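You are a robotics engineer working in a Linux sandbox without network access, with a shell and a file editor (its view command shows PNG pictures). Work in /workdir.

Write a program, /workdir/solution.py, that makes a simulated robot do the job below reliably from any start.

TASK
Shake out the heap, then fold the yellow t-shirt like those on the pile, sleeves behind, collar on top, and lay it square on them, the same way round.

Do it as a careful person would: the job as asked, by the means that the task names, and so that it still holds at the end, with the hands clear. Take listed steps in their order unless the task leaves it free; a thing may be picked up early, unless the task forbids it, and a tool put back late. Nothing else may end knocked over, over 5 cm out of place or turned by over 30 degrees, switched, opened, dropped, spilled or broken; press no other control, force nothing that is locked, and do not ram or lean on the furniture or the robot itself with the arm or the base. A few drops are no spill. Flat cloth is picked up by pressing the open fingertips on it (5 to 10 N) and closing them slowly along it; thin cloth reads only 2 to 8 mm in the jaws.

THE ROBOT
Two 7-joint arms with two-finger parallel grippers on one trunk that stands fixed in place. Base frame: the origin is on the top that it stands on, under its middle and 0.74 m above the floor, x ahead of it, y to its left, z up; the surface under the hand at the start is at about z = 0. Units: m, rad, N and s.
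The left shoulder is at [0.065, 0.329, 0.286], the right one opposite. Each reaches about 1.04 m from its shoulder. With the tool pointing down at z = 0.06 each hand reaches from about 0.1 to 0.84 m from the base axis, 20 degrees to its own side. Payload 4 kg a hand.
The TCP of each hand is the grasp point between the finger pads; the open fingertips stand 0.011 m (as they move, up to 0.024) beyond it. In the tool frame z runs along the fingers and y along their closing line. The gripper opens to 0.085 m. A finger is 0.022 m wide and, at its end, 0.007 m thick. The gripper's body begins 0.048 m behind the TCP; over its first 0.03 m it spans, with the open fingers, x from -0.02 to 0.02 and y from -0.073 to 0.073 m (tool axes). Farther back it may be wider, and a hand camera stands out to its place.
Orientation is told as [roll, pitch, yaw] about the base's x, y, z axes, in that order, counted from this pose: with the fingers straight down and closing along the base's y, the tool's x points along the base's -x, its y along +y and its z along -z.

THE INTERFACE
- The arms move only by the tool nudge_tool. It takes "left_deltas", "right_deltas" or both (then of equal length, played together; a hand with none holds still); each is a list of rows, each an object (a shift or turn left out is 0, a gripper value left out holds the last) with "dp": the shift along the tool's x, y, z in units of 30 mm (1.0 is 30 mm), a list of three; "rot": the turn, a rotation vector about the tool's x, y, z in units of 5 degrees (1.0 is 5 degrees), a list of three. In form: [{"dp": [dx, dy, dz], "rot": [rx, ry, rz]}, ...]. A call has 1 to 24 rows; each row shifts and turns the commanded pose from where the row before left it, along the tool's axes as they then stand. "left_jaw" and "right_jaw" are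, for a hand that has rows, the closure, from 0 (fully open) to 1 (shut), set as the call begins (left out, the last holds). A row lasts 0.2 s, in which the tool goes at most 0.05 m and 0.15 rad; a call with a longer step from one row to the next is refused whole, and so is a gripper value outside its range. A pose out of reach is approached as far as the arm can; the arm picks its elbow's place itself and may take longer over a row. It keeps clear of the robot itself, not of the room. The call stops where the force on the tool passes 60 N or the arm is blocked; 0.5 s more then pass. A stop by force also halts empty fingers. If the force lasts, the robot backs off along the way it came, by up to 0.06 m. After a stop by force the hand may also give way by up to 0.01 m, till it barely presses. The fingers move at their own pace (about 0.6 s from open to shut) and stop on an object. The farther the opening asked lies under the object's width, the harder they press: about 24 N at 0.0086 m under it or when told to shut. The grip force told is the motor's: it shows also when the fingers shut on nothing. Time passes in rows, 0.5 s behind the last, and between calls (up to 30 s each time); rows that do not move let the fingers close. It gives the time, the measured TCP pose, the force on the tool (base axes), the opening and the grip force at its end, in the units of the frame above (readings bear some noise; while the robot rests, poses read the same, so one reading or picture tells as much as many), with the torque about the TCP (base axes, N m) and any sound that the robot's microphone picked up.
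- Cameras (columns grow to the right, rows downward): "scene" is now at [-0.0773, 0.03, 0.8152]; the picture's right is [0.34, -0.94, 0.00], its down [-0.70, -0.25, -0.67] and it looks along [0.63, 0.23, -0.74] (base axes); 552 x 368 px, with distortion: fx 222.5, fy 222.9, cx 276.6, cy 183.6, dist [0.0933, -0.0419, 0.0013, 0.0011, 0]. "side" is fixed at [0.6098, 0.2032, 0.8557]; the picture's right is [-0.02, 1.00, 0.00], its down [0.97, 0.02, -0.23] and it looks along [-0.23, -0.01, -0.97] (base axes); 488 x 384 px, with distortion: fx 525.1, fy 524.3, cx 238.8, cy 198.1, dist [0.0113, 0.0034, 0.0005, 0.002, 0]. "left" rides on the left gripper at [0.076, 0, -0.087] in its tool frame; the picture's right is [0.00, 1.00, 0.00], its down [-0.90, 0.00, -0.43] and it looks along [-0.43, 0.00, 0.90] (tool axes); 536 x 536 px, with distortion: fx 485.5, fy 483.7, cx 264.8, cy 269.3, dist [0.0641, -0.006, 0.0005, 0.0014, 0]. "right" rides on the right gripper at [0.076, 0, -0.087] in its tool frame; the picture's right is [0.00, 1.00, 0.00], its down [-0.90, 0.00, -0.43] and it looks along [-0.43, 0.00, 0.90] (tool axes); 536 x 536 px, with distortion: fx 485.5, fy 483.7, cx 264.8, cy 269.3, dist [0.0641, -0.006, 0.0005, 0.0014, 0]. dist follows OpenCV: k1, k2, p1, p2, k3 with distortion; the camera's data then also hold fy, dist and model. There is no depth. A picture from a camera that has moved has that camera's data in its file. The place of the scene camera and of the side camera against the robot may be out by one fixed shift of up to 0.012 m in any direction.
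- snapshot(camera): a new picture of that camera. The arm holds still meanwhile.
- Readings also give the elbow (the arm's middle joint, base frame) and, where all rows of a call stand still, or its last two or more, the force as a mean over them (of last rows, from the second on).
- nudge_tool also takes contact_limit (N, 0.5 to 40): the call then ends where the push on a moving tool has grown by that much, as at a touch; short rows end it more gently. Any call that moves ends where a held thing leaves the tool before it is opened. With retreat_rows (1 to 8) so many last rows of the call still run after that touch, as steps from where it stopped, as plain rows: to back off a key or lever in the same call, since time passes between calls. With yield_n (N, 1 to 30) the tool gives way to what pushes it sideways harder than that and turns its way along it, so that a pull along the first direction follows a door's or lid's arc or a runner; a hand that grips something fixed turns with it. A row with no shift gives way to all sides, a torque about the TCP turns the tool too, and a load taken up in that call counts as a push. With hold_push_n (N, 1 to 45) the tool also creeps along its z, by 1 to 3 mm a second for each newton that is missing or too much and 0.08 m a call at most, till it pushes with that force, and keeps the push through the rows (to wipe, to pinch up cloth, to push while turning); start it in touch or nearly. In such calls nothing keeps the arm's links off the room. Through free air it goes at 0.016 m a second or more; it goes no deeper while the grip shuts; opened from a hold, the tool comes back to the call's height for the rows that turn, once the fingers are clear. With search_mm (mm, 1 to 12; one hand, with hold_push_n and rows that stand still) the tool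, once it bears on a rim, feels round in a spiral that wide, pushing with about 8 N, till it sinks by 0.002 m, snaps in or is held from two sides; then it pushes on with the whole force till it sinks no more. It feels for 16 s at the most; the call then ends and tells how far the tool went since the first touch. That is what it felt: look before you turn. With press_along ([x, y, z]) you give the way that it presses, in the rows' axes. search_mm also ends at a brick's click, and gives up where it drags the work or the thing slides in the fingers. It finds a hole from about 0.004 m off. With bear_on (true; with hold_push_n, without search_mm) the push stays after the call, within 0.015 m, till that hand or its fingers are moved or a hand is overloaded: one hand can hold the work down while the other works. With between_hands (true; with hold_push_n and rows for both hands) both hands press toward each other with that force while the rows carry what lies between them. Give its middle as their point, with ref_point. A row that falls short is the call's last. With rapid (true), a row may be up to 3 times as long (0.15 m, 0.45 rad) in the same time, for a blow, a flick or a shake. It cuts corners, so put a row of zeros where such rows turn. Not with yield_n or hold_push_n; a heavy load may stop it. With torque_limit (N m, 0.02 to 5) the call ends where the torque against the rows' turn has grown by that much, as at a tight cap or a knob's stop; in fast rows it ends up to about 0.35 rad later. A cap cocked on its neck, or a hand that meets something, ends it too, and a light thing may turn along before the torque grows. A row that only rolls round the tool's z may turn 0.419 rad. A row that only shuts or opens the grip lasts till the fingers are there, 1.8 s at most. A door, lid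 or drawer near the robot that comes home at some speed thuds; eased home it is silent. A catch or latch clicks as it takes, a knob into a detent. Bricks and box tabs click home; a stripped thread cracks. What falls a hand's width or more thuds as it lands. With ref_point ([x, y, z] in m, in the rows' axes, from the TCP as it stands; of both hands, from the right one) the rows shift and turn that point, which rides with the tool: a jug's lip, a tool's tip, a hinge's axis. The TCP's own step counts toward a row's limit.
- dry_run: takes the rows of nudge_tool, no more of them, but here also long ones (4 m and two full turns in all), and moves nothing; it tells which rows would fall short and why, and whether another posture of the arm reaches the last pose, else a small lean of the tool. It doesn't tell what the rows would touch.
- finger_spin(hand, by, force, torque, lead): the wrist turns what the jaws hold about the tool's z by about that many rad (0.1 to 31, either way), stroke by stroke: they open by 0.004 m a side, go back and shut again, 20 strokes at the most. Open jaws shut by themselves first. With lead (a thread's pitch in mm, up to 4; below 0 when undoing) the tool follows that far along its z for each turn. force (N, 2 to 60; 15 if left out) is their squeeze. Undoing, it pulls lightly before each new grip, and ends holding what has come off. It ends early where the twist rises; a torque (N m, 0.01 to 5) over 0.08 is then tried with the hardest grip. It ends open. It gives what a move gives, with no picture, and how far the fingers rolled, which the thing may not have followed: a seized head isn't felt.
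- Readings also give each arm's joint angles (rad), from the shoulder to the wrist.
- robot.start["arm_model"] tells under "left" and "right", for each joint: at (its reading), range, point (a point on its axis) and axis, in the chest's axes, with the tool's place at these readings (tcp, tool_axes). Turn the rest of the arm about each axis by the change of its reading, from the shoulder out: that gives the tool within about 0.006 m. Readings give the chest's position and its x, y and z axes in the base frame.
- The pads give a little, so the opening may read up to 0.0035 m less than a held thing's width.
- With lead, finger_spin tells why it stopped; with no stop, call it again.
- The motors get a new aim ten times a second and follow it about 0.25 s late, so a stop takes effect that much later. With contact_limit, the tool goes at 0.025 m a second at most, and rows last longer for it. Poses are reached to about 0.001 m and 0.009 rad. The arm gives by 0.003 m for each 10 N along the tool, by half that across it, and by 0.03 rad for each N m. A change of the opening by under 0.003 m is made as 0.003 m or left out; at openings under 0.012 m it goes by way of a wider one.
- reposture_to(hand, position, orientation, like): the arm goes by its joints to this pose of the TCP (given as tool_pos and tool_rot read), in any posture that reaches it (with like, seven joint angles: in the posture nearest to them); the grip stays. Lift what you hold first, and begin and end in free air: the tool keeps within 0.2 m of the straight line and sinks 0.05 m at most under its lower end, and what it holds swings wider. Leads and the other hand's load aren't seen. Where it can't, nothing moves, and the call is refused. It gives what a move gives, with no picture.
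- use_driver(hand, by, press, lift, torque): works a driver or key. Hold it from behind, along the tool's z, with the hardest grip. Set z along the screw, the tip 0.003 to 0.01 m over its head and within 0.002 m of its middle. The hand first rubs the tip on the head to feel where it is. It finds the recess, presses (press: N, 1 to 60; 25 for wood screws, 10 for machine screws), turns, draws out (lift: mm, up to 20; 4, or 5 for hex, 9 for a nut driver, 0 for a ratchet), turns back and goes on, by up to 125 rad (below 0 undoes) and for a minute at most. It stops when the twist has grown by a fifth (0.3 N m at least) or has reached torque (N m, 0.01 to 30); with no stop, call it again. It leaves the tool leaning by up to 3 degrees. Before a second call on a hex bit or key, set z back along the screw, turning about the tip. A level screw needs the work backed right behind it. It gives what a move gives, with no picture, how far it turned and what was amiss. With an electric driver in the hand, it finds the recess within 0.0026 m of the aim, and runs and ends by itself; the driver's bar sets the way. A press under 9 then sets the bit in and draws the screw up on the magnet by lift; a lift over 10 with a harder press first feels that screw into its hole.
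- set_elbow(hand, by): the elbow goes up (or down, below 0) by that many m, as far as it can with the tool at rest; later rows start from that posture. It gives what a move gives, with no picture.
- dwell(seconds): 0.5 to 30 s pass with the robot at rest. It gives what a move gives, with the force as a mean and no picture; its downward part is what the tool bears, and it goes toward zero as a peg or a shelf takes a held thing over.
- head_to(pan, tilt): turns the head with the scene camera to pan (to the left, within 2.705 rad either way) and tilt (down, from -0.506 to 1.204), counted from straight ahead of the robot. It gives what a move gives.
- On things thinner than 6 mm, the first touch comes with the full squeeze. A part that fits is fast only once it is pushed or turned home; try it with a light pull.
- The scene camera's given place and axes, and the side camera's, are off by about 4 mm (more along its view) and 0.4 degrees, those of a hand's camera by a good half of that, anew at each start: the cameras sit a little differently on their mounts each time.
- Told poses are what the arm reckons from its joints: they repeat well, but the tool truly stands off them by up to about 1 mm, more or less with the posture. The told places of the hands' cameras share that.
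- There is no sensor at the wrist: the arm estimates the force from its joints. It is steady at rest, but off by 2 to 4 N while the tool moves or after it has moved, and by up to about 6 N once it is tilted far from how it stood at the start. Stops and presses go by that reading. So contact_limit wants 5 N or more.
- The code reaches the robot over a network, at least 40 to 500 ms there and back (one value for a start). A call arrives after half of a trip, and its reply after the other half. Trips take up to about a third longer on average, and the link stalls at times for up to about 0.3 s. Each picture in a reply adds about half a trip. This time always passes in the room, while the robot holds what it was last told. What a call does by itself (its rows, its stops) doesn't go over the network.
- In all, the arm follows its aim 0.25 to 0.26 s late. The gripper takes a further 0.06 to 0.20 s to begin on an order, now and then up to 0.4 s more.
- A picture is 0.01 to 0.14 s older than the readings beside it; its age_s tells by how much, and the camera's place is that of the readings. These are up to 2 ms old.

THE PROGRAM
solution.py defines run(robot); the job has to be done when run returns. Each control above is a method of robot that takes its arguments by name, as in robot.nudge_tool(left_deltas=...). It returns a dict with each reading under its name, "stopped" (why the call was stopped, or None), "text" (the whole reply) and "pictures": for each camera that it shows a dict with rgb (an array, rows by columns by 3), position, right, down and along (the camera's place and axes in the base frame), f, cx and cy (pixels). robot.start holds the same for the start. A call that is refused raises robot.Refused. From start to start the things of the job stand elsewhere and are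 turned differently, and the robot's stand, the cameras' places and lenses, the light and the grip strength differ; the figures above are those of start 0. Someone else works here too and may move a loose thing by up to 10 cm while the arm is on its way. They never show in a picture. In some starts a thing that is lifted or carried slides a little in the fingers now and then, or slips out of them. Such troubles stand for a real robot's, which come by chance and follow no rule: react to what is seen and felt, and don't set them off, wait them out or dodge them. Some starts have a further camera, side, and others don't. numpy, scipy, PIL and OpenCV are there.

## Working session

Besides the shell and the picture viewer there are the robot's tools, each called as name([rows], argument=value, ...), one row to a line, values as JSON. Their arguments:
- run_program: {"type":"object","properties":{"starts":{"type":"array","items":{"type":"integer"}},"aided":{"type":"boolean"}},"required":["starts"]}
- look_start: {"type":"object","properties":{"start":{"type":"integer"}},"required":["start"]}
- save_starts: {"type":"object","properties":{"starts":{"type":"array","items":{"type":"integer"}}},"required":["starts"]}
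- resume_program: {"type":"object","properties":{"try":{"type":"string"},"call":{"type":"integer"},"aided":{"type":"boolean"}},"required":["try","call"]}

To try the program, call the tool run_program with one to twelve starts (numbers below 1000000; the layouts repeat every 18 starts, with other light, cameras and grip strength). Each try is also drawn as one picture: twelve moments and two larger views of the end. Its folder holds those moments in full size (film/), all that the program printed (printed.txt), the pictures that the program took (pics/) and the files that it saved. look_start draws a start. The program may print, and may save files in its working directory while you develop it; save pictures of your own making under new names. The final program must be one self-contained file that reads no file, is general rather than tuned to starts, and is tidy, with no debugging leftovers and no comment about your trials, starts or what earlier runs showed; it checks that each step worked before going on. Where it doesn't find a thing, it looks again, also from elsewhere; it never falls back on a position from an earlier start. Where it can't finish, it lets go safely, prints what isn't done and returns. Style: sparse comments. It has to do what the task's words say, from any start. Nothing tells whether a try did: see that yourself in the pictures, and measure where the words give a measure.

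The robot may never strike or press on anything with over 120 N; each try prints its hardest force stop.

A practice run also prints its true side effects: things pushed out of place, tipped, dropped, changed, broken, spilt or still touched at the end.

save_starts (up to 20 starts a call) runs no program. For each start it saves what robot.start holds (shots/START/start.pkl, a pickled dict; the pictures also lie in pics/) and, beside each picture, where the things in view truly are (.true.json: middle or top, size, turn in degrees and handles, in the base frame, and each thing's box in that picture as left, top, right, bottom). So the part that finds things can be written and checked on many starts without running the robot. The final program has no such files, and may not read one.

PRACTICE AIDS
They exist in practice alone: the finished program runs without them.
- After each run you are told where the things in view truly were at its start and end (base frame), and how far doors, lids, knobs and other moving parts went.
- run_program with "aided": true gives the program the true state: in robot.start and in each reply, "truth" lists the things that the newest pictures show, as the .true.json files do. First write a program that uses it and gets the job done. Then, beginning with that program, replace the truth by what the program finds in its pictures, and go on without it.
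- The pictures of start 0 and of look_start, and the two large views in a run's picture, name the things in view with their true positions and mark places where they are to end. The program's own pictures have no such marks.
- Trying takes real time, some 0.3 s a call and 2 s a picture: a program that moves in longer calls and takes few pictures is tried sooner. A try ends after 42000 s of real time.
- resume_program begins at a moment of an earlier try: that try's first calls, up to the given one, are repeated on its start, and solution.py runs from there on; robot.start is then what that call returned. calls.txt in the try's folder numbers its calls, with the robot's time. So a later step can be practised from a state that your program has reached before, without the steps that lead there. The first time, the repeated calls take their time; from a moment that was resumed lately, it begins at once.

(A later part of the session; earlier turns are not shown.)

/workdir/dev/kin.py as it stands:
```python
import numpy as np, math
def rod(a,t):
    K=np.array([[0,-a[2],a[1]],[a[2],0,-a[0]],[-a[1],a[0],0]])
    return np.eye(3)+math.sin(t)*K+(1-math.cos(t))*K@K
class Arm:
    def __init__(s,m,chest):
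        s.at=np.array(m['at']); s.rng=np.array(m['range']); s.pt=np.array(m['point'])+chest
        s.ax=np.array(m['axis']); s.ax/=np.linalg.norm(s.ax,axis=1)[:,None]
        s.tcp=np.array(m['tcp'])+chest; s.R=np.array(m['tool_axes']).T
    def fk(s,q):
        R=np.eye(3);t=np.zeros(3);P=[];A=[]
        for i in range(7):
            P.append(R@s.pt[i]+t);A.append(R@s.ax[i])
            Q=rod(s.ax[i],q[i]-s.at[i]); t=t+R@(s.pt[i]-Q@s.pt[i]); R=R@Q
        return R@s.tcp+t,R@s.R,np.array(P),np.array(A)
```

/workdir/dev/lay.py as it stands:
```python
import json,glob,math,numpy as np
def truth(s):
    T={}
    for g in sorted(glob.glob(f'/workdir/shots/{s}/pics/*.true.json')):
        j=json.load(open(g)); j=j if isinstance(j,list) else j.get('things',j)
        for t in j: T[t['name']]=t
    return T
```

```bash
cd /workdir/dev; cat src/5_job.py
```

```text
UPRIGHT = (0.0, 0.0)
PATIENCE = 750                    # s after which nothing is begun anew
ALL_LAYERS = 0.0068               # the least opening with the whole packet in the jaws
SIDE_RELEASE = (0.3, (0.018, 0.013))
HEM_HEIGHT = 0.012
CROSS_RELEASE = (0.1, (0.04, 0.004))
CROSS_HEIGHT = 0.017


class Hands:
    """Looking, pinching and carrying."""

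    def __init__(self, robot):
        self.robot, self.arms = robot, Arms(robot)
        self.room = self.cloth = self.pile = self.line = self.collar = None
        self.yaws = {}

    def view(self, camera):
        reply = self.robot.snapshot(camera=camera)
        return View(camera, reply['pictures'][camera], self.arms.last)

    def look(self, left, right=None, height=0.58, aside=0.1):
        targets = {'left': left, 'right': left if right is None else right}
        poses = choose({h: look_options(h, targets[h], height, aside) for h in HANDS}, 0.06)[0]
        self.arms.travel(poses, {h: FULL for h in HANDS})
        self.arms.unwind(0.5)
        self.arms.settle({})
        return [self.view(h) for h in HANDS]

    def survey(self):
        """Looks over the table, from more places while the shirt or the pile is missing."""
        views = []
        for x, left, right in ((0.35, 0.42, -0.15), (0.55, 0.15, -0.45), (0.22, 0.55, 0.0)):
            views += self.look(vec(x, left), vec(x, right)) + [self.view('scene')]
            try:
                self.room = self.room or Room(views)
                self.cloth = Cloth(views, grown(self.room.top, 0.03))
                self.room.update(views, self.cloth)
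                if self.pile is None or not (self.cloth.mask & self.pile.mask).any():
                    self.pile = Pile(views, 0.05)
                return
            except Trouble as trouble:
                missing = trouble
        raise missing

    def see_pile(self):
        for _ in range(3):
            near = self.pile.middle
            try:
                self.pile = Pile(self.look(near, height=0.5, aside=0.2))
            except Trouble:
                self.survey()
                continue
            if norm(self.pile.middle - near) < 0.04:
                return
        raise Trouble('the pile is not in sight')

    def see_cloth(self, near=None, z=0.003):
        near = self.cloth.middle if near is None else near
        for _ in range(3):
            views = self.look(near)
            try:
                self.cloth = Cloth(views, grown(self.room.top, 0.03), z)
            except Trouble:
                self.survey()
            else:
                self.room.update(views, self.cloth)
                if self.cloth.whole:
                    return
            near = self.cloth.middle

    def misfit(self, camera, mask, colour, z, margin, within):
        """The area on which a new picture shows bare table where a thing was, or its colour beside it."""
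        *hsv, seen = self.view(camera).on(z)
        rim = grown(mask, margin) & grown(~mask, margin)
        return area(seen & within & ~rim & np.where(mask, green(*hsv), colour(*hsv)))

    def level(self, point):
        """The height of what the cloth rests on."""
        return self.pile.top if sample(grown(self.pile.mask, 0.01), point) else 0.0

    def pinch(self, grips, gap=0.028, later=None, hover=0.08, scoop=0.08):
        """Takes the cloth at its edge; a grip is the point on the edge, the way inward and the slack in that way."""
        arms, options = self.arms, {}
        crowded, off_pile = grown(self.room.things, 0.012), grown(~self.pile.mask, 0.008)
        level = {h: self.level(edge + inward * gap) for h, (edge, inward, _) in grips.items()}
        for h, (edge, inward, slack) in grips.items():
            edges = edge + inward * np.arange(0, 0.031 if level[h] else 0.016, 0.005)[:, None]
            bad = sample(off_pile, edges + inward * gap) if level[h] else sample(crowded, edges - inward * 0.007)
            q, cost = pinch_options(h, edges[-1 if bad.all() else bad.argmin()] + inward * (gap - 0.003), inward, slack,
                                    later[h] if later else (), 0.0 if level[h] else scoop, gap)
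            options[h] = self.room.weigh(h, (shifted(q, level[h] * 1.1), cost))
        low = choose(options, lifts=(0.0, hover))[0]
        above = {h: shifted(low[h], hover) if h in low else parked(h) for h in HANDS}
        arms.travel(above, {h: gap for h in low})
        if arms.wound_up(1.3):
            arms.move([{h: shifted(above[h], 0.1) for h in low}])
            arms.unwind(1.3)
            arms.move([above])
        arms.raise_elbows()
        for h in low:
            near = (norm(GRID - grips[h][0], axis=-1) < 0.07) & (self.cloth.mask | ~self.room.things)
            if self.misfit(h, self.cloth.mask, yellow, level[h] + 0.006, 0.012, near) > 0.0018:
                raise Missed('the shirt has been moved')
        arms.move([{h: shifted(low[h], dz) for h in low} for dz in (0.014, 0.002)], [0.04, 0.006])
        arms.call([{h: shifted(arms.aim[h], 0, k * slide(low[h][3], grips[h][1], gap)) for h in low}
                   for k in [0] * (8 if any(level.values()) else 3) + [0.5, 1]], hold_push_n=7)
        arms.call([{h: shifted(arms.aim[h], 0.0001 * k) for h in low} for k in (1, 2, 3, 4)], {h: 0.0 for h in low})
        self.yaws, self.collar = {h: low[h][3] for h in low}, None
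        if not self.holding():
            self.let_go(np.zeros(2), gap)
            raise Missed('a pinch came up empty')
        if len(low) == 2:
            self.line = unit(self.tip('left') - self.tip('right'))

    def holding(self, least=0.0006):
        return all(least < self.arms.opening(h) < 0.025 for h in self.yaws)

    def tip(self, h):
        return fingertips(self.arms.aim[h])[:2]

    def held(self):
        """The middle between the hands, and their span."""
        return (self.tip('left') + self.tip('right')) / 2, norm(self.tip('left') - self.tip('right'))

    def poses(self, targets, before=None):
        """Poses of the holding hands; a target is a point for the fingertips, the turn since the pinch and a lean."""
        before = before or self.arms.aim
        return choose({h: self.room.weigh(h, carry_options(h, point, self.yaws[h] + turn, lean, before[h]))
                       for h, (point, turn, lean) in targets.items()}, 0.02)[0]

    def route(self, stops):
        """Stages for both hands on one edge; a stop is its middle, the line to the left hand, span, height and lean."""
        stages, before = [], None
        for middle, line, span, z, lean in stops:
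            before = self.poses({h: (vec(*(middle + SIDE[h] * line * span / 2), z), swing(self.line, line), lean)
                                 for h in HANDS}, before)
            stages.append(before)
        return stages

    def turning(self, start, end, line, span, z):
        """Stops that carry the hanging shirt from start to end and turn it to the line."""
        now = self.tip('left') - self.tip('right')
        turn = swing(now, line)
        steps = max(abs(turn) / 0.5, norm(end - start) / 0.2)
        return [(start + (end - start) * k, heading(bearing(now) + turn * k), span, z, UPRIGHT)
                for k in np.linspace(0, 1, 2 + int(steps))]

    def fold_over(self, ends, way, lean, sweep):
        """Takes the held edge over in an arc, along the way, to each hand's end; after an early slip it goes back."""
        starts, pinched = {h: vec(*self.tip(h), 0) for h in ends}, {h: self.arms.aim[h] for h in ends}

        def target(h, k):
            ahead, rise = (1 - math.cos(k * math.pi)) / 2, 0.42 * math.sin(k * math.pi)
            point = starts[h] + (ends[h] - starts[h]) * vec(ahead, ahead, k) + UP * rise * norm(ends[h] - starts[h])
            # The fold mirrors the cloth in the jaws, so a hand that pinched askew turns as far the other way.
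            turn = -wrap(2 * (self.yaws[h] - bearing(perp(way)))) * ahead
            return point, turn, pinched[h][4:] @ heading(self.yaws[h]) * heading(self.yaws[h] + turn) - way * lean * k * k

        stages = []
        for k in np.arange(1, 7) / 6:
            stages.append(self.poses({h: target(h, k) for h in ends}, stages[-1] if stages else None))
        try:
            self.arms.move(stages, 0.035, holding=True)
        except Slipped:
            if all(norm(self.tip(h) - starts[h][:2]) < 3 * norm(self.tip(h) - ends[h][:2]) for h in ends):
                self.arms.move([{h: shifted(q, 0.006) for h, q in pinched.items()}], 0.035)
                self.let_go(-way)
                raise Missed('the shirt slipped out of a hand') from None
            self.arms.move(stages[-1:], 0.035)
        self.let_go(way, sweep=sweep)

    def let_go(self, away, gap=0.03, sweep=(0.018, 0.013)):
        """Opens, and draws the fingers away and up by the sweep, so that the held edge falls flat."""
        aims = {h: self.arms.aim[h] for h in self.yaws}
        dips = {h: 0.002 + gap / 2 * abs(axes(q)[2, 1]) for h, q in aims.items()}
        stages = [{h: shifted(q, dips[h] * k + dz, away * d) for h, q in aims.items()}
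                  for k, d, dz in ((0.4, 0, 0), (0.8, 0, 0), (1, 0.002, 0), (1, sweep[0] / 2, sweep[1] / 2), (1, *sweep))]
        ease = np.linspace(1, 0, 6)
        above = {h: shifted(stages[-1][h], 0.06, away * 0.01) * np.c_[np.ones((6, 4)), ease, ease] for h in aims}
        stages.append(choose({h: (q, strain(h, q) + 1 - ease) for h, q in above.items()}, 0.02)[0])
        self.yaws = {}
        with contextlib.suppress(OutOfReach):
            self.arms.move(stages, jaws={h: gap for h in aims})

    def put_down(self):
        """Lowers whatever the hands hold to where it last lay, and lets go."""
        if not self.yaws:
            return
        tips = np.array([fingertips(self.arms.aim[h]) for h in self.yaws])
        places = tips[:, :2] - tips[:, :2].mean(0) + self.cloth.middle
        for z in (tips[:, 2].max(), self.level(self.cloth.middle) + 0.04):
            with contextlib.suppress(Trouble):
                self.arms.move([self.poses({h: (vec(*place, z), 0, UPRIGHT) for h, place in zip(self.yaws, places)})], 0.035)
        with contextlib.suppress(Trouble):
            self.let_go(np.zeros(2), 0.05)


class Job(Hands):
    """The steps of the job."""

    def __init__(self, robot):
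        super().__init__(robot)
        self.frame = self.packet = None
        self.hem_half, self.hem_length = FOLD, LENGTH / 2

    def lay(self, grips, gap, hover, lay, frame, line):
        """Lifts the shirt by two points, shakes it, and draws it down into the frame, with the left hand along the line."""
        arms, span, hang = self.arms, lay.span, lay.hang
        end, way = frame.at(lay.held), frame.way * np.sign(LENGTH / 2 - lay.held)
        start, top = end - way * (hang + 0.035), hang + 0.045
        turn = swing(grips['left'][0] - grips['right'][0], line)
        self.pinch(grips, gap, later={h: [(p + SIDE[h] * line * span / 2, turn) for p in (start, end)] for h in HANDS},
                   hover=hover)
        middle, narrow = self.held()
        centre, aloft = self.cloth.middle, (start + end) / 2
        stops = [((2 * middle + centre) / 3, self.line, min(narrow, span), self.level(middle) + 0.13, UPRIGHT)]
        if narrow < span - 0.02:
            arms.move(self.route(stops + [(centre, self.line, narrow, top, UPRIGHT)]))
            apart = arms.rows(self.route([(centre, self.line, span, top, UPRIGHT)]), 0.03, 0.1)
            stops = []
            if not arms.call(apart, contact_limit=9):
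                span = max(narrow, self.held()[1] - 0.03)
        arms.move(self.route(stops + self.turning(centre, aloft, line, span, top)))
        arms.raise_elbows()
        shakes = [(aloft + way * d, line, span, top, UPRIGHT) for d in (0.05, -0.05, 0.05, -0.05, 0.05, 0)]
        arms.move(self.route(shakes), 0.149, rapid=True)
        down = [(start, line, span, hang + 0.02, UPRIGHT), (start + way * 0.05, line, span, hang - 0.04, UPRIGHT),
                (end - way * 0.04, line, span, 0.03, -0.3 * way), (end, line, span, 0.005, -0.5 * way)]
        arms.move(self.route(down), [0.045, 0.045, 0.045, 0.02])
        self.let_go(way, sweep=(0.032, 0.002))
        self.frame = frame
        self.see_cloth(frame.at(hang / 2))

    def lay_out(self, grips, gap, lay):
        """Lays the shirt so that its hem can be taken next."""
        frame = self.room.place(lay, self.room.place(FROM_HEM))
        self.lay(grips, gap, 0.13, lay, frame, frame.across)

    def shake_out(self, again):
        """Lifts the shirt by two far tips; done again, one of them is the tip that hung lowest."""
        points = self.cloth.outline
        left, right = (over(norm(points - SHOULDER[h][:2], axis=1) - 0.82) for h in HANDS)
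        score = gaps(points, points) - 5 * (left[:, None] + right) - (points[:, None, 1] < points[:, 1])
        if again:
            low = points @ self.frame.way
            score += 2 * np.maximum(low[:, None], low)
        a, b = points[list(np.unravel_index(score.argmax(), score.shape))]
        self.lay_out({'left': (a, unit(b - a), 0.5), 'right': (b, unit(a - b), 0.5)}, 0.035, FROM_CUFFS)

    def lay_from_collar(self):
        """Lifts the shirt by its collar, so that folds fall open and the seams come back to the sides."""
        collar, self.collar = self.collar, None
        edges = [self.cloth.edge(collar.at(0.1, k * 0.056), collar.way, 0.15) for k in (1, -1)]
        if any(edge is None for edge in edges):
            raise Missed('the shirt has been moved')
        edges = min((edges, edges[::-1]), key=lambda e: self.room.pinch_cost(dict(zip(HANDS, e)), collar.way, (0.5, 0.5)))
        self.lay_out({h: (edge, -collar.way, 0.5) for h, edge in zip(HANDS, edges)}, 0.022, FROM_COLLAR)

    def lay_from_hem(self, hem, flip):
        """Lifts the shirt by its hem's corners and lays it flat, the other side up if asked; tells whether it could."""
        edges = {}
        for side in (1, -1):
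            corner = self.cloth.tip(hem.at(0, side * HALF), hem.way + side * hem.across, 0.05) - side * hem.across * 0.016
            edge = self.cloth.edge(corner - hem.way * 0.03, hem.way, 0.05)
            edges[side] = corner if edge is None else edge
        direct = -1 if flip else 1
        cost, side = min((8 * (k != direct) + self.room.pinch_cost({h: edges[k * SIDE[h]] for h in HANDS}, hem.way, (0.5, 0.5)), k)
                         for k in (1, -1))
        if cost > 30:
            return False
        frame = self.room.place(FROM_HEM, mirrored=side != direct)
        self.lay({h: (edges[side * SIDE[h]], -hem.way, 0.5) for h in HANDS}, 0.03, 0.08, FROM_HEM, frame, frame.across * side * direct)
        return True

    def spread(self):
        """Shakes the shirt out and gets it to lie flat on its front."""
        self.frame, done = None, []
        self.see_cloth(z=self.level(self.cloth.middle) + 0.003)
        for left in range(9, -1, -1):
            hem, score = find_hem(self.cloth, self.frame)
            opened_out = self.cloth.area > 0.11
            found = score > 0.75 and (opened_out or done[-1:] != ['hem'])
            if found:
                self.frame = hem.fitted(self.cloth)
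                face_up = self.cloth.motif > 0.0012 and self.frame.local(self.cloth.outline)[0].max() > 0.39
                if lies_flat(self.cloth, self.frame) and not face_up and self.frame.way[0] > -0.1:
                    return
                if done[-2:] == ['hem', 'hem']:
                    self.collar = self.frame.other_end()
            if not left or self.arms.last['time'] > PATIENCE:
                break
            try:
                if self.collar:
                    self.lay_from_collar()
                    done.append('collar')
                elif found and self.lay_from_hem(hem, face_up):
                    done.append('hem')
                else:
                    self.shake_out(done[-1:] == ['tips'])
                    done.append('tips')
            except Missed:
                self.see_cloth(z=self.level(self.cloth.middle) + 0.003)
        raise Trouble('the shirt would not lie flat')

    def refit(self, folded):
        self.see_cloth(self.frame.at(LENGTH / 2))
        self.frame = self.frame.fitted(self.cloth, folded)
        self.collar = self.frame.other_end()

    def attempt(self, step, look_again):
        """Does a step, which is told how often it has missed, with a fresh look after each miss."""
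        for misses in range(4):
            try:
                return step(misses)
            except Missed:
                look_again()
        raise Trouble('the shirt could not be pinched')

    def fold_in(self, side, grips, ends):
        """Folds a side in; an end is how far from the middle a hand's part is folded, and the height at which it lets go."""
        frame, inward = self.frame, -side * self.frame.across
        self.pinch(grips)
        self.fold_over({h: vec(*(self.tip(h) + inward * 2 * max(side * frame.local(self.tip(h))[1] - half, 0.018)), z)
                        for h, (half, z) in zip(grips, ends)}, inward, *SIDE_RELEASE)

    def fold_side(self, side, half):
        """Folds one side onto the back, by its hem corner and its sleeve."""
        frame, inward = self.frame, -side * self.frame.across
        tip = self.cloth.tip(frame.at(0.36, side * SLEEVE), -inward - 0.6 * frame.way, 0.08)
        s = vec(0.021, np.clip(frame.local(tip)[0] - 0.022, 0.31, 0.37))
        edges = frame.at(s, side * frame.side(self.cloth, side, s))
        hands = self.room.share(edges, inward)[1]
        self.fold_in(side, {h: (edge, inward, slack) for h, edge, slack in zip(hands, edges, SIDE_SLACK)},
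                     [(half + 0.003, HEM_HEIGHT), (half + 0.008, 0.018)])

    def tuck_in(self, side):
        """Folds in what still sticks out on a folded side; tells whether there was anything."""
        frame, inward = self.frame, -side * self.frame.across
        s = np.arange(0.015, 0.39, 0.005)
        reach = np.convolve(frame.side(self.cloth, side, s), np.ones(3) / 3, 'same')
        if reach.max() < FOLD + 0.02:
            return False
        edge = frame.at(s[reach.argmax()], side * reach.max())
        hand = min(HANDS, key=lambda h: pinch_options(h, edge, inward, 0.5)[1].min())
        self.fold_in(side, {hand: (edge, inward, 0.5)}, [(FOLD + 0.005, 0.014)])
        return True

    def fold_across(self):
        """Folds the collar end over onto the hem, holding the shoulders together with their flaps."""
        frame = self.frame
        if not lies_folded(self.cloth, frame, (1, -1)):
            raise Trouble('the sides did not fold straight')
        self.hem_half = min(frame.side(self.cloth, k, vec(0.02, 0.035)).mean() for k in (1, -1))
        t = np.array([k * np.clip(frame.side(self.cloth, k, 0.385)[0] - 0.018, 0.06, 0.08) for k in (1, -1)])
        edges = frame.at(frame.ends(self.cloth, t)[1], t)
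        self.pinch({h: (edge, frame.way, 0.3) for h, edge in zip(HANDS, edges)}, 0.04, scoop=0.11)
        places = {h: frame.local(self.tip(h)) for h in HANDS}
        self.fold_over({h: vec(*frame.at(LENGTH - 0.031 - s, t), CROSS_HEIGHT) for h, (s, t) in places.items()}, frame.way, *CROSS_RELEASE)

    def fold(self):
        """Folds both sides in, the second to match the first, and then the shirt in half."""
        folded, half = (), FOLD
        for side in (1, -1):
            self.attempt(lambda _: self.fold_side(side, half), lambda: self.refit(folded))
            folded += (side,)
            self.refit(folded)
            for _ in range(2):
                if not self.attempt(lambda _: self.tuck_in(side), lambda: self.refit(folded)):
                    break
                self.refit(folded)
            if not lies_folded(self.cloth, self.frame, folded):
                raise Trouble('a side did not fold straight')
            half = (FOLD + np.median(self.frame.side(self.cloth, side, np.arange(0.2, 0.39, 0.02)))) / 2
        self.attempt(lambda _: self.fold_across(), lambda: self.refit(folded))

    def see_packet(self, near, way, slack):
        self.see_cloth(near, self.level(near) + 0.015)
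        self.packet = Packet(self.cloth, way)
        self.collar = Frame(self.packet.middle + self.packet.way * self.packet.length / 2, self.packet.way)
        if not self.packet.like(self.pile, slack):
            raise Trouble('the folded shirt is not like those on the pile')

    def lay_packet(self, fold, way, hang, level):
        """Sets the hanging packet's fold down near its place and draws the collar end down along the way."""
        line, span, foot = perp(way), self.held()[1], fold + way * 0.014
        stops = self.turning(self.held()[0], foot, line, span, max(level, self.pile.top) + hang + 0.035)
        self.arms.move(self.route(stops), 0.035, holding=True)
        self.arms.raise_elbows()
        around = norm(GRID - self.pile.middle, axis=-1) < 0.3
        if level and any(self.misfit(h, self.pile.mask, blue, level, 0.025, around) > 0.0007 for h in (*HANDS, 'scene')):
            return False
        stops = [(foot + way * k * hang * math.cos(a), line, span, level + z + k * hang * math.sin(a), -0.6 * math.cos(a) * way)
                 for a, k, z in ((1.54, 1, 0), (1.1, 0.93, 0.008), (0.7, 0.9, 0.008), (0.35, 0.91, 0.008))]
        stops.append((fold + way * hang, line, span, level + 0.013, -0.6 * way))
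        self.arms.move(self.route(stops), 0.03)
        self.let_go(way, 0.04)
        return True

    def carry_packet(self, misses):
        """Takes the packet by all its layers at the collar end and lays it on the pile."""
        arms, pile, packet, frame = self.arms, self.pile, self.packet, self.packet.frame
        grip = np.clip(self.hem_half - 0.022 - 0.006 * misses, 0.056, GRIP)
        edges = frame.ends(self.cloth, vec(grip, -grip), -0.16)[0]
        inner = max(packet.length / 2 - self.hem_length, edges.max()) + 0.036
        gap = np.clip(inner - edges.min() + 0.003, 0.048, 0.07)
        turn = swing(frame.across, perp(pile.way))
        later = {h: [(pile.middle + pile.way * d + SIDE[h] * perp(pile.way) * grip, turn) for d in (-0.1, 0.1)] for h in HANDS}
        self.pinch({h: (frame.at(edges.min(), SIDE[h] * grip), -frame.way, 0.3) for h in HANDS}, gap, later, scoop=0.15)
        if misses < 2 and not self.holding(ALL_LAYERS):
            self.let_go(frame.way, 0.04)
            raise Missed('a hand has not got all the layers')
        middle, span = self.held()
        s, t = frame.local(middle)
        hang, fold = packet.length / 2 - s, frame.at(packet.length / 2, t)
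        arms.move(self.route([(fold + frame.way * 0.92 * hang * math.cos(a), self.line, span, 0.92 * hang * math.sin(a), UPRIGHT)
                              for a in (0.35, 0.7, 1.1)]), 0.035, holding=True)
        place = Frame(pile.middle, pile.way).at(max(packet.length, pile.length) / 2 - 0.002, t)
        if not self.lay_packet(place, pile.way, hang, pile.top):
            self.lay_packet(fold, -perp(self.line), hang, 0.0)
            raise Missed('the pile has been moved')

    def pat(self):
        """Presses the shirt on the pile flat."""
        arms, pile = self.arms, self.pile
        for s in (-0.06, 0.01):
            points = {h: vec(*Frame(pile.middle, pile.way).at(s, SIDE[h] * 0.056), pile.top + 0.015) for h in HANDS}
            low = choose({h: carry_options(h, points[h], arms.aim[h][3]) for h in HANDS}, 0.02, lifts=(0.0, 0.055))[0]
            above = {h: shifted(low[h], 0.055) for h in HANDS}
            arms.move([above, low], [0.045, 0.02], {h: 0.05 for h in HANDS})
            arms.call([dict(arms.aim)] * 4, hold_push_n=5)
            arms.move([above], 0.03)

    def stack(self):
        """Lays the packet on the pile and checks how it lies."""
        def look():
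            self.see_pile()
            self.see_packet(self.frame.at(0.1), self.frame.way, 0.034)

        look()
        self.hem_length = self.frame.local(self.packet.middle)[0] + self.packet.length / 2
        self.attempt(self.carry_packet, look)
        with contextlib.suppress(OutOfReach):
            self.pat()
        self.see_packet(self.pile.middle, self.pile.way, 0.027)
        if np.abs(self.packet.beyond(self.pile)).max() > 0.026:
            raise Trouble('the folded shirt is not square on the pile')
```

```bash
cd /workdir/dev; cat src/6_run.py src/8_log.py
```

```text
def run(robot):
    job = Job(robot)
    for tries_left in range(3, -1, -1):
        try:
            job.survey()
            job.spread()
            job.fold()
            job.stack()
            break
        except (Trouble, robot.Refused) as trouble:
            job.put_down()
            if not tries_left or job.arms.last['time'] > PATIENCE:
                print(f'The yellow t-shirt is not folded and laid on the pile: {trouble}.')
                break
    with contextlib.suppress(Trouble, robot.Refused):
        job.arms.travel({h: parked(h) for h in HANDS})


# ---- dev only
import os, time
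class Logged:
    def __init__(s, robot):
        s.r = robot; s.start = robot.start; s.Refused = robot.Refused; s.f = open('log.txt', 'w'); s.t0 = time.time(); s.n = 0; s.t = 0
    def note(s, *a):
        print('#', *a, file=s.f, flush=True)
    def __getattr__(s, name):
        def call(**kw):
            import traceback
            who = '/'.join(f.name for f in traceback.extract_stack()[:-1] if f.name not in ('run', 'call', 'move', '<module>', '<listcomp>', '<dictcomp>') and 'solution' in f.filename)
            s.n += 1
            try: l = getattr(s.r, name)(**kw)
            except s.Refused as e:
                print(s.n, name, 'REFUSED', e, file=s.f, flush=True); raise
            s.t = l.get('time', s.t)
            if name == 'snapshot':
                for t in l.get('truth') or []:
                    if 'yellow' in t['name']:
                        s.truth = t
                        if getattr(s, 'told', None) != t.get('own_corners'): print('   truth', t.get('centre'), t.get('own_corners'), t.get('neck'), t.get('lies_open'), t.get('top_z'), 'C', t.get('corners'), file=s.f, flush=True)
                        s.told = t.get('own_corners')
                print(f"{s.n} snap {kw['camera']}", file=s.f, flush=True)
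                return l
            known = ('time', 'left_', 'right_', 'chest', 'head pan', 'left joints allow', 'right joints allow', 'stops so far')
            extra = [x for x in l['text'].split('\n') if not x.startswith(known)]
            print(f"{s.n} [{s.t:.1f}|{time.time()-s.t0:.0f}] {name[:5]} {who} {len(kw.get('left_deltas') or kw.get('right_deltas') or [])}", *extra, file=s.f)
            for h in HANDS:
                if h + '_tool_pos' not in l: continue
                R = Rotation.from_euler('xyz', l[h + '_tool_rot']).as_matrix() @ DOWN
                q = to_pose(h, vec(*l[h + '_tool_pos']), R, l[h + '_joint angles'][6])
                print(f"      {h[0]} {l[h+'_tool_pos']} {np.degrees(q[3:]).round().astype(int).tolist()} F{l[h+'_force']} w{l[h+'_grip_width']} q{np.round(l[h+'_joint angles'],2).tolist()}", file=s.f, flush=True)
            return l
        return call
START = int(os.getcwd().split('start')[-1].split('_')[0]) if 'start' in os.getcwd() else 0
```

```bash
cd /workdir/dev; cat fake.py t1.py; cat /tmp/a.txt /tmp/b.txt | cut -c1-250
```

```text
# joint-level stand-in for catching programming errors before a real try
import pickle,json,numpy as np,math,os,sys
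from scipy.spatial.transform import Rotation as Rot
from kin import Arm
import lay
DOWN=np.diag([-1.,1,-1]); H=('left','right')
class Refused(Exception): pass
class Fake:
    Refused=Refused
    def __init__(s,S,mod,world=None):
        s.start=pickle.load(open(f'/workdir/shots/{S%18}/start.pkl','rb')); s.m=mod
        s.start['truth']=list(lay.truth(S%18).values())
        s.arm={h:Arm(s.start['arm_model'][h],np.array(s.start['chest position'])) for h in H}
        s.q={h:np.array(s.start[h+'_joint angles']) for h in H}; s.w={h:0.085 for h in H}; s.F={h:0 for h in H}
        s.aim={h:s.arm[h].fk(s.q[h])[:2] for h in H}; s.t=0; s.world=world
    def ik(s,h,q,p,R,like=None,n=25):
        a=s.arm[h]; q=q.copy()
        for i in range(n):
            t,S,P,A=a.fk(q); e=np.r_[p-t,Rot.from_matrix(R@S.T).as_rotvec()*0.3]
            if np.abs(e).max()<2e-4 and (like is None or i>n-10): break
            J=np.r_[np.cross(A,t-P).T,A.T*0.3]
            free=np.ones(7)
            for _ in range(2):
                Jf=J*free; G=Jf.T@np.linalg.inv(Jf@Jf.T+1e-4*np.eye(6)); d=G@e
                if like is not None and i<n-15: d+=(np.eye(7)-G@Jf)@(like-q)*0.5*free
                d*=min(1,0.25/np.abs(d).max())
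                hit=(q+d<a.rng[:,0])|(q+d>a.rng[:,1])
                if not hit.any(): break
                free[hit]=0
            q=np.clip(q+d,a.rng[:,0],a.rng[:,1])
        t,S,_,_=a.fk(q)
        return q,np.linalg.norm(p-t),Rot.from_matrix(R@S.T).magnitude()
    def state(s,text='',stopped=None):
        st=dict(s.start,text=text,stopped=stopped,time=s.t); st.pop('pictures')
        for h in H:
            t,R,P,_=s.arm[h].fk(s.q[h])
            st[h+'_tool_pos']=t.round(4).tolist(); st[h+'_tool_rot']=Rot.from_matrix(R@DOWN).as_euler('xyz').round(4).tolist()
            st[h+'_joint angles']=s.q[h].tolist(); st[h+'_elbow']=P[3].tolist(); st[h+'_grip_width']=s.w[h]; st[h+'_force']=[0,0,s.F[h]]
        return st
    def tip(s,h):
        t,R,_,_=s.arm[h].fk(s.q[h]); return t+0.0237*R[:,2]
    def nudge_tool(s,**kw):
        m=s.m; text=''; lim=3 if kw.get('rapid') else 1
        hands=[h for h in H if kw.get(h+'_deltas')]; n=len(kw[hands[0]+'_deltas']); assert 1<=n<=24 and all(len(kw[h+'_deltas'])==n for h in hands)
        for h in hands:
            s.F[h]=7 if 'hold_push_n' in kw else 0
            if h+'_jaw' in kw:
                assert 0<=kw[h+'_jaw']<=1; w=0.085*(1-kw[h+'_jaw'])
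                if s.world: w=s.world.jaw(s,h,w)
                s.w[h]=w
        worst=1
        for i in range(n):
            short=False
            for h in hands:
                r=kw[h+'_deltas'][i]; p,R=s.aim[h]
                d=np.array(r.get('dp',[0,0,0]))*.03;w=np.radians(np.array(r.get('rot',[0,0,0]))*5)
                assert np.linalg.norm(d)<=.05*lim and np.linalg.norm(w)<=.15*lim,(d,w)
                s.aim[h]=p+R@d,R@Rot.from_rotvec(w).as_matrix()
                s.q[h],ep,er=s.ik(h,s.q[h],*s.aim[h])
                if ep>0.006 or er>0.05: short=True; text+=f'\nWARN {h} hand out of reach row {i+1} {ep:.3f} {er:.2f}'
                if s.tip(h)[2]<-0.004 and s.w[h]<0.06: text+=f'\nWARN {h} under the table'
            st=s.state(); q=[m.to_pose(h,np.array(st[h+'_tool_pos']),s.arm[h].fk(s.q[h])[1],s.q[h][6]) for h in H]
            worst=min(worst,m.clearance(*q))
            if s.world: s.world.step(s)
            s.t+=0.2
            if short:
                for h in hands: s.aim[h]=s.arm[h].fk(s.q[h])[:2]
                break
        if worst<0.012: text+=f'\nWARN clearance {worst:.3f}'
        s.t+=0.7
        return s.state(text)
    def reposture_to(s,hand,position,orientation,like):
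        R=Rot.from_euler('xyz',orientation).as_matrix()@DOWN; like=np.array(like)
        q,ep,er=s.ik(hand,like,np.array(position),R,like,60)
        if ep>0.003: raise Refused('no')
        s.q[hand]=q; s.aim[hand]=(np.array(position),R); s.t+=2; return s.state()
    def snapshot(s,camera):
        p=dict(s.start['pictures'][camera])
        if camera in H:
            t,R,_,_=s.arm[camera].fk(s.q[camera])
            p.update(position=t+R@[0.076,0,-0.087],right=R[:,1],down=R@[-0.903,0,-0.43],along=R@[-0.43,0,0.903])
        if s.world: p['rgb']=s.world.render(p)
        return dict(s.state(),pictures={camera:p})
    def set_elbow(s,hand,by):
        like=s.q[hand].copy(); like[2]=0; q,ep,er=s.ik(hand,s.q[hand],*s.aim[hand],like,60)
        if ep<0.003: s.q[hand]=q
        s.t+=2; return s.state()
    def head_to(s,pan,tilt): return s.state()
    def dwell(s,seconds): return s.state()
import sys,os,time; sys.path.insert(0,'/workdir'); sys.path.insert(0,'/workdir/dev')
import importlib, fake, world
for S in map(int,sys.argv[1:]):
    d=f'/tmp/f_start{S}'; os.makedirs(d,exist_ok=True); os.chdir(d); t0=time.time()
    import solution as m; importlib.reload(m)
    W=world.World(S,m); world.hook(m,W); f=fake.Fake(S,m,W)
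    m.run(f); print(S,'layout',S%18,'sim %.0f s, cpu %.0f s'%(f.t,time.time()-t0),'unwinds',os.popen('grep -c look/unwind log.txt; grep -c pinch/unwind log.txt; grep -c raise_elbows log.txt; grep -c -E "DONE|AGAIN" log.txt').read().split(),('\n'+os.popen('grep -E "WARN|REFUSED|TROUBLE|missed" log.txt | grep -v forced | cut -c1-150').read()).rstrip())
0 layout 0 sim 202 s, cpu 25 s unwinds ['10', '0', '0', '2'] 
1 layout 1 sim 197 s, cpu 40 s unwinds ['9', '0', '0', '2'] 
61 [86.5|19] nudge fold/fold/attempt/attempt/logged/<lambda>/fold_across/pinch/pinch/travel 9  WARN clearance 0.010
2 layout 2 sim 201 s, cpu 52 s unwinds ['10', '0', '0', '2'] 
97 [137.1|29] nudge stack/stack/see_packet/see_packet/see_cloth/see_cloth/look/travel 11  WARN clearance 0.006
121 [173.7|41] nudge spread/spread/lay_from_collar/lay_out/lay/lay 23  WARN clearance 0.008
122 [175.8|41] nudge spread/spread/lay_from_collar/lay_out/lay/lay/let_go 7  WARN clearance 0.010
3 layout 3 sim 204 s, cpu 24 s unwinds ['10', '0', '3', '2'] 
4 layout 4 sim 199 s, cpu 35 s unwinds ['6', '0', '5', '2'] 
5 layout 5 sim 205 s, cpu 23 s unwinds ['12', '0', '1', '2'] 
59 [85.3|9] nudge fold/fold/attempt/attempt/logged/<lambda>/fold_side/fold_in/fold_over/let_go 7  WARN clearance 0.002
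6 layout 6 sim 212 s, cpu 35 s unwinds ['12', '0', '2', '2'] 
123 [181.3|28] nudge spread/spread/lay_from_collar/lay_out/lay/lay/let_go 9  WARN clearance -0.009
124 [183.2|28] nudge spread/spread/lay_from_collar/lay_out/lay/lay/see_cloth/see_cloth/look/travel 6  WARN clearance 0.008
7 layout 7 sim 208 s, cpu 28 s unwinds ['11', '0', '2', '2'] 
8 layout 8 sim 200 s, cpu 46 s unwinds ['6', '0', '2', '2'] 
117 [166.9|37] nudge spread/spread/lay_from_collar/lay_out/lay/lay 23  WARN clearance 0.012
118 [169.2|37] nudge spread/spread/lay_from_collar/lay_out/lay/lay/let_go 8  WARN clearance -0.023
119 [171.1|37] nudge spread/spread/lay_from_collar/lay_out/lay/lay/see_cloth/see_cloth/look/travel 6  WARN clearance -0.020
9 layout 9 sim 203 s, cpu 21 s unwinds ['9', '0', '3', '2'] 
87 [123.5|11] nudge stack/stack/attempt/attempt/logged/carry_packet/lay_packet 14  WARN clearance 0.011
10 layout 10 sim 207 s, cpu 32 s unwinds ['10', '0', '2', '2'] 
121 [176.3|26] nudge spread/spread/lay_from_collar/lay_out/lay/lay/let_go 7  WARN clearance -0.007
11 layout 11 sim 198 s, cpu 39 s unwinds ['8', '0', '2', '2'] 
89 [124.0|22] nudge stack/stack/attempt/attempt/logged/carry_packet/lay_packet/let_go 7  WARN clearance 0.009
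90 [126.3|22] nudge stack/stack/pat 8  WARN clearance 0.010
12 layout 12 sim 205 s, cpu 25 s unwinds ['11', '0', '3', '2'] 
13 layout 13 sim 198 s, cpu 24 s unwinds ['6', '0', '5', '2'] 
14 layout 14 sim 206 s, cpu 26 s unwinds ['10', '0', '2', '2'] 
56 [81.2|11] nudge fold/fold/attempt/attempt/logged/<lambda>/fold_side/fold_in/fold_over 12  WARN clearance 0.010
57 [83.3|11] nudge fold/fold/attempt/attempt/logged/<lambda>/fold_side/fold_in/fold_over/let_go 7  WARN clearance 0.009
58 [85.2|11] nudge fold/fold/refit/refit/see_cloth/see_cloth/look/travel 6  WARN clearance 0.009
85 [121.0|15] nudge stack/stack/attempt/attempt/logged/carry_packet/lay_packet 18  WARN clearance -0.019
90 [126.1|15] nudge stack/stack/attempt/attempt/logged/carry_packet/lay_packet 12  WARN clearance -0.002
95 [135.4|15] nudge stack/stack/pat 7  WARN clearance -0.016
15 layout 15 sim 196 s, cpu 41 s unwinds ['9', '0', '1', '2'] 
16 layout 16 sim 212 s, cpu 44 s unwinds ['11', '0', '2', '2'] 
122 [180.9|35] nudge spread/spread/lay_from_collar/lay_out/lay/lay/let_go 9  WARN clearance -0.011
123 [182.8|35] nudge spread/spread/lay_from_collar/lay_out/lay/lay/see_cloth/see_cloth/look/travel 6  WARN clearance -0.001
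17 layout 17 sim 208 s, cpu 41 s unwinds ['10', '0', '2', '2'] 
123 [179.6|32] nudge spread/spread/lay_from_collar/lay_out/lay/lay/let_go 9  WARN clearance -0.007
124 [181.5|32] nudge spread/spread/lay_from_collar/lay_out/lay/lay/see_cloth/see_cloth/look/travel 6  WARN clearance -0.004
```

```bash
cd /tmp; grep -n -A2 -E "^(7[6-9]|8[0-9]|9[0-7]) \[" f_start14/log.txt | cut -c1-200 | grep -v "^--"; grep "^#" f_start14/log.txt | cut -c1-160; echo; grep -A2 -E "^(11[4-9]) \[" f_start8/log.txt | cut -c1-200
```

```text
188:78 [110.1|14] nudge stack/stack/attempt/attempt/logged/carry_packet/pinch/pinch/travel 5 
189-      l [0.5753, 0.2649, 0.1101] [76, -12, -13] F[0, 0, 0] w0.048 q[-0.07, 0.84, -0.12, 1.28, -0.14, 1.24, 1.86]
190-      r [0.5175, 0.1197, 0.1101] [-127, 6, 21] F[0, 0, 0] w0.048 q[0.53, 0.79, -0.24, 1.44, -0.1, 0.61, 0.32]
193:81 [111.6|15] nudge stack/stack/attempt/attempt/logged/carry_packet/pinch/pinch 4 
194-      l [0.5753, 0.265, 0.032] [76, -12, -13] F[0, 0, 0] w0.048 q[-0.07, 0.95, -0.12, 1.33, -0.14, 1.08, 1.89]
195-      r [0.5175, 0.1197, 0.0321] [-127, 6, 21] F[0, 0, 0] w0.048 q[0.53, 0.92, -0.24, 1.49, -0.1, 0.44, 0.35]
196:82 [113.3|15] nudge stack/stack/attempt/attempt/logged/carry_packet/pinch/pinch 5 
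197-      l [0.5522, 0.2708, 0.0321] [76, -12, -13] F[0, 0, 7] w0.048 q[-0.09, 0.91, -0.13, 1.43, -0.14, 1.02, 1.91]
198-      r [0.5001, 0.1328, 0.0321] [-127, 6, 21] F[0, 0, 7] w0.048 q[0.57, 0.91, -0.23, 1.51, -0.1, 0.42, 0.32]
199:83 [114.8|15] nudge stack/stack/attempt/attempt/logged/carry_packet/pinch/pinch 4 
200-      l [0.5523, 0.2708, 0.0323] [76, -12, -13] F[0, 0, 0] w0.008 q[-0.09, 0.91, -0.13, 1.43, -0.14, 1.02, 1.91]
201-      r [0.5001, 0.1329, 0.0324] [-127, 6, 21] F[0, 0, 0] w0.008 q[0.57, 0.91, -0.23, 1.51, -0.1, 0.42, 0.32]
202:84 [116.7|15] nudge stack/stack/attempt/attempt/logged/carry_packet 6 
203-      l [0.4629, 0.3039, 0.1635] [76, -14, -14] F[0, 0, 0] w0.008 q[-0.2, 0.57, -0.15, 1.64, -0.15, 1.2, 1.96]
204-      r [0.4096, 0.166, 0.1636] [-127, 7, 21] F[0, 0, 0] w0.008 q[0.81, 0.62, -0.13, 1.57, -0.09, 0.61, 0.09]
205:85 [121.0|15] nudge stack/stack/attempt/attempt/logged/carry_packet/lay_packet 18  WARN clearance -0.019
206-      l [0.1203, 0.0381, 0.2795] [99, 14, -7] F[0, 0, 0] w0.008 q[0.11, -0.25, -1.21, 2.04, -0.04, 1.02, 0.11]
207-      r [0.1457, -0.0989, 0.2771] [-104, -34, 7] F[0, 0, 0] w0.008 q[0.56, 0.15, -0.09, 2.0, -0.44, 1.44, 0.82]
208:86 [123.0|15] set_e stack/stack/attempt/attempt/logged/carry_packet/lay_packet/raise_elbows 0 
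209-      l [0.1203, 0.0381, 0.2794] [99, 14, -7] F[0, 0, 0] w0.008 q[0.7, -0.09, -0.83, 2.04, 0.2, 1.03, -0.2]
210-      r [0.1457, -0.0989, 0.2771] [-104, -34, 7] F[0, 0, 0] w0.008 q[0.56, 0.15, -0.09, 2.0, -0.44, 1.44, 0.82]
214:90 [126.1|15] nudge stack/stack/attempt/attempt/logged/carry_packet/lay_packet 12  WARN clearance -0.002
215-      l [0.2892, 0.0521, 0.0919] [99, -34, -23] F[0, 0, 0] w0.008 q[-0.02, 0.85, -0.64, 1.89, -0.21, 0.89, 1.07]
216-      r [0.2958, -0.0951, 0.0912] [-104, -34, 19] F[0, 0, 0] w0.008 q[0.34, 0.71, 0.01, 1.91, -0.56, 1.09, 1.4]
217:91 [128.2|15] nudge stack/stack/attempt/attempt/logged/carry_packet/lay_packet/let_go 7 
218-      l [0.3172, 0.0536, 0.1788] [99, -34, -23] F[0, 0, 0] w0.04 q[-0.06, 0.71, -0.67, 1.74, -0.24, 1.15, 1.0]
219-      r [0.3238, -0.0936, 0.1784] [-104, -34, 19] F[0, 0, 0] w0.04 q[0.34, 0.58, 0.03, 1.76, -0.5, 1.35, 1.27]
220:92 [130.7|15] nudge stack/stack/pat 9 
221-      l [0.2768, 0.0427, 0.0953] [99, 7, -21] F[0, 0, 0] w0.05 q[0.44, 0.4, -0.42, 2.43, -0.06, -0.0, 0.67]
222-      r [0.2878, -0.0869, 0.0956] [-104, -7, 21] F[0, 0, 0] w0.05 q[0.4, 0.42, -0.09, 2.31, -0.79, 0.48, 1.57]
223:93 [132.2|15] nudge stack/stack/pat 4 
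224-      l [0.2768, 0.0427, 0.0953] [99, 7, -21] F[0, 0, 7] w0.05 q[0.44, 0.4, -0.42, 2.43, -0.06, -0.0, 0.67]
225-      r [0.2878, -0.0869, 0.0956] [-104, -7, 21] F[0, 0, 7] w0.05 q[0.4, 0.42, -0.09, 2.31, -0.79, 0.48, 1.57]
226:94 [133.3|15] nudge stack/stack/pat 2 
227-      l [0.2761, 0.0428, 0.1496] [99, 7, -21] F[0, 0, 0] w0.05 q[0.28, 0.24, -0.58, 2.35, -0.1, 0.24, 0.69]
228-      r [0.2881, -0.0867, 0.15] [-104, -7, 21] F[0, 0, 0] w0.05 q[0.47, 0.27, 0.0, 2.24, -0.63, 0.67, 1.36]
229:95 [135.4|15] nudge stack/stack/pat 7  WARN clearance -0.016
230-      l [0.2006, 0.0334, 0.0944] [99, 21, -7] F[0, 0, 0] w0.05 q[1.6, 0.38, 0.2, 2.42, 1.0, 0.32, -0.95]
231-      r [0.2264, -0.0823, 0.0936] [-104, -28, 0] F[0, 0, 0] w0.05 q[0.7, 0.58, 0.04, 2.01, -0.38, 0.97, 0.94]
232:96 [136.9|15] nudge stack/stack/pat 4 
233-      l [0.2006, 0.0334, 0.0944] [99, 21, -7] F[0, 0, 7] w0.05 q[1.6, 0.38, 0.2, 2.42, 1.0, 0.32, -0.95]
234-      r [0.2264, -0.0823, 0.0936] [-104, -28, 0] F[0, 0, 7] w0.05 q[0.7, 0.58, 0.04, 2.01, -0.38, 0.97, 0.94]
235:97 [138.0|15] nudge stack/stack/pat 2 
236-      l [0.2004, 0.0331, 0.1494] [99, 21, -7] F[0, 0, 0] w0.05 q[1.46, 0.21, 0.01, 2.34, 0.71, 0.53, -0.63]
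237-      r [0.2269, -0.0817, 0.1485] [-104, -28, 0] F[0, 0, 0] w0.05 q[0.71, 0.47, 0.05, 1.96, -0.34, 1.13, 0.88]
# cloth area 0.029 motif 0 whole True hem 0.00
# lay span 0.40 to [0.52 0.2 ] -20.0
# cloth area 0.111 motif 0 whole True hem 1.14 [0.551 0.19 ] -19.7 False
# lay span 0.28 to [0.56 0.19] -20.0
# cloth area 0.144 motif 0 whole True hem 1.14 [0.56 0.19] -20.1 True
# frame [0.56 0.19] -20.1 sides [93 93 94 94 93 92 93 93 93 92] [157 159 161 163 163 164 168 206 208 169] ends [1 1 0] [424 420 423]
# frame [0.56 0.19] -20.0 sides [93 93 91 94 94 93 93 93 94 94] [93 95 95 92 94 94 93 93 93 92] ends [1 1 0] [423 420 423]
# pile [ 0.2222 -0.0253] 3.2 top 0.052 size 0.219 0.182
# packet [0.4705 0.2234] -20.0 size 0.214 0.183 fill 0.97 motif 38 beyond 
# packet [ 0.2264 -0.025 ] 2.9 size 0.215 0.184 fill 0.97 motif 35 beyond [[3, 1], [2, 2], [-6, 1], [-7, 2]]
# DONE
# TROUBLE Trouble('forced')
# cloth area 0.040 motif 37 whole True hem 0.01 [0.112 0.065] 138.3 False
# lay span 0.12 to [0.56 0.18] -20.0
# cloth area 0.124 motif 0 whole True hem 1.12 [0.562 0.177] -20.4 False
# lay span 0.28 to [0.56 0.19] -20.0
# cloth area 0.144 motif 0 whole True hem 1.14 [0.56 0.19] -20.1 True
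# FLAT AGAIN

114 [156.4|37] nudge spread/spread/lay_from_collar/lay_out/lay/lay 13 
      l [0.3362, -0.1025, 0.4931] [114, 9, -22] F[0, 0, 0] w0.008 q[0.95, 0.21, 0.02, 1.11, -0.12, 1.42, 0.22]
      r [0.3497, -0.2432, 0.4934] [-76, 2, 19] F[0, 0, 0] w0.008 q[-0.33, -0.05, -0.26, 1.36, -0.35, 1.81, 1.81]
115 [159.7|37] nudge spread/spread/lay_from_collar/lay_out/lay/lay 13 
      l [0.3922, 0.164, 0.4935] [39, 0, -27] F[0, 0, 0] w0.008 q[0.21, 0.06, 0.15, 1.32, -0.49, 1.72, 2.31]
      r [0.2675, 0.1035, 0.4934] [-150, 21, 14] F[0, 0, 0] w0.008 q[0.67, 0.26, -0.9, 1.15, 0.55, 1.55, -0.94]
116 [161.6|37] nudge spread/spread/lay_from_collar/lay_out/lay/lay 6 
      l [0.3921, 0.164, 0.4936] [39, 0, -27] F[0, 0, 0] w0.008 q[0.19, 0.06, 0.14, 1.32, -0.49, 1.72, 2.31]
      r [0.2675, 0.1035, 0.4934] [-150, 21, 14] F[0, 0, 0] w0.008 q[0.62, 0.28, -0.99, 1.15, 0.59, 1.57, -0.97]
117 [166.9|37] nudge spread/spread/lay_from_collar/lay_out/lay/lay 23  WARN clearance 0.012
      l [0.3266, 0.372, 0.0335] [39, -31, -13] F[0, 0, 0] w0.008 q[-0.1, 0.82, 0.22, 1.89, -0.24, 1.06, 2.95]
      r [0.1967, 0.3197, 0.0324] [-150, 3, 7] F[0, 0, 0] w0.008 q[1.12, 1.1, -0.6, 1.11, 0.69, 0.98, -1.25]
118 [169.2|37] nudge spread/spread/lay_from_collar/lay_out/lay/lay/let_go 8  WARN clearance -0.023
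      l [0.3122, 0.4115, 0.0999] [39, -13, -5] F[0, 0, 0] w0.03 q[-0.11, 0.43, 0.29, 2.18, -0.17, 0.8, 2.98]
      r [0.1824, 0.3592, 0.0977] [-150, 3, 7] F[0, 0, 0] w0.03 q[1.19, 1.1, -0.63, 0.85, 0.65, 1.2, -1.17]
119 [171.1|37] nudge spread/spread/lay_from_collar/lay_out/lay/lay/see_cloth/see_cloth/look/travel 6  WARN clearance -0.020
      l [0.4167, 0.289, 0.4784] [150, 9, -28] F[0, 0, 0] w0.085 q[0.12, 0.03, 0.47, 1.41, -0.53, 1.71, 0.81]
      r [0.3699, 0.0791, 0.4716] [-121, 6, 27] F[0, 0, 0] w0.085 q[-0.0, 0.38, -1.23, 1.22, 0.26, 1.31, -0.1]
```

```bash
cd /workdir/runs; ls; grep -A2 -E "lay_packet|carry_packet [0-9]" *start230/log.txt | cut -c1-190 | head -60
```

```text
002_start0
003_start0
004_start10
004_start15
004_start6
005_start15
005_start33
005_start51
006_start105
006_start123
006_start141
006_start15
006_start159
006_start177
006_start195
006_start213
006_start33
006_start51
006_start69
006_start87
007_start18
007_start19
007_start20
007_start21
007_start22
007_start23
007_start25
007_start27
007_start29
007_start30
007_start32
007_start35
008_start100
008_start101
008_start119
008_start28
008_start43
008_start46
008_start47
008_start61
008_start64
008_start65
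008_start82
008_start83
009_start216
009_start217
009_start218
009_start219
009_start220
009_start221
009_start222
009_start224
009_start225
009_start228
009_start230
009_start232
010_start216
010_start217
010_start218
011_start235
011_start236
011_start238
011_start241
011_start242
011_start243
011_start244
011_start245
011_start247
011_start249
011_start250
011_start251
85 [178.5|4565] nudge stack/attempt/carry_packet 22
      l [0.1299, 0.0324, 0.2658] [99, -14, -7] F[0.3, -0.4, -0.7] w0.0076 q[0.13, 0.12, -1.01, 1.98, -0.19, 1.1, 0.36]
      r [0.1465, -0.1076, 0.2648] [-249, -21, 7] F[4.0, 1.8, 0.5] w0.0076 q[1.89, -0.07, 1.1, 2.12, -0.29, 1.24, -1.89]
--
89 [181.5|4791] nudge stack/attempt/carry_packet 10
      l [0.2818, 0.0413, 0.0966] [99, -27, -9] F[-1.3, -0.1, 1.5] w0.0076 q[0.09, 0.8, -0.77, 1.86, 0.11, 0.91, 0.58]
      r [0.2979, -0.0973, 0.0951] [-249, -34, 5] F[0.2, 2.1, 2.3] w0.0076 q[1.01, 0.88, 0.88, 1.81, -0.78, 1.49, -0.96]
```

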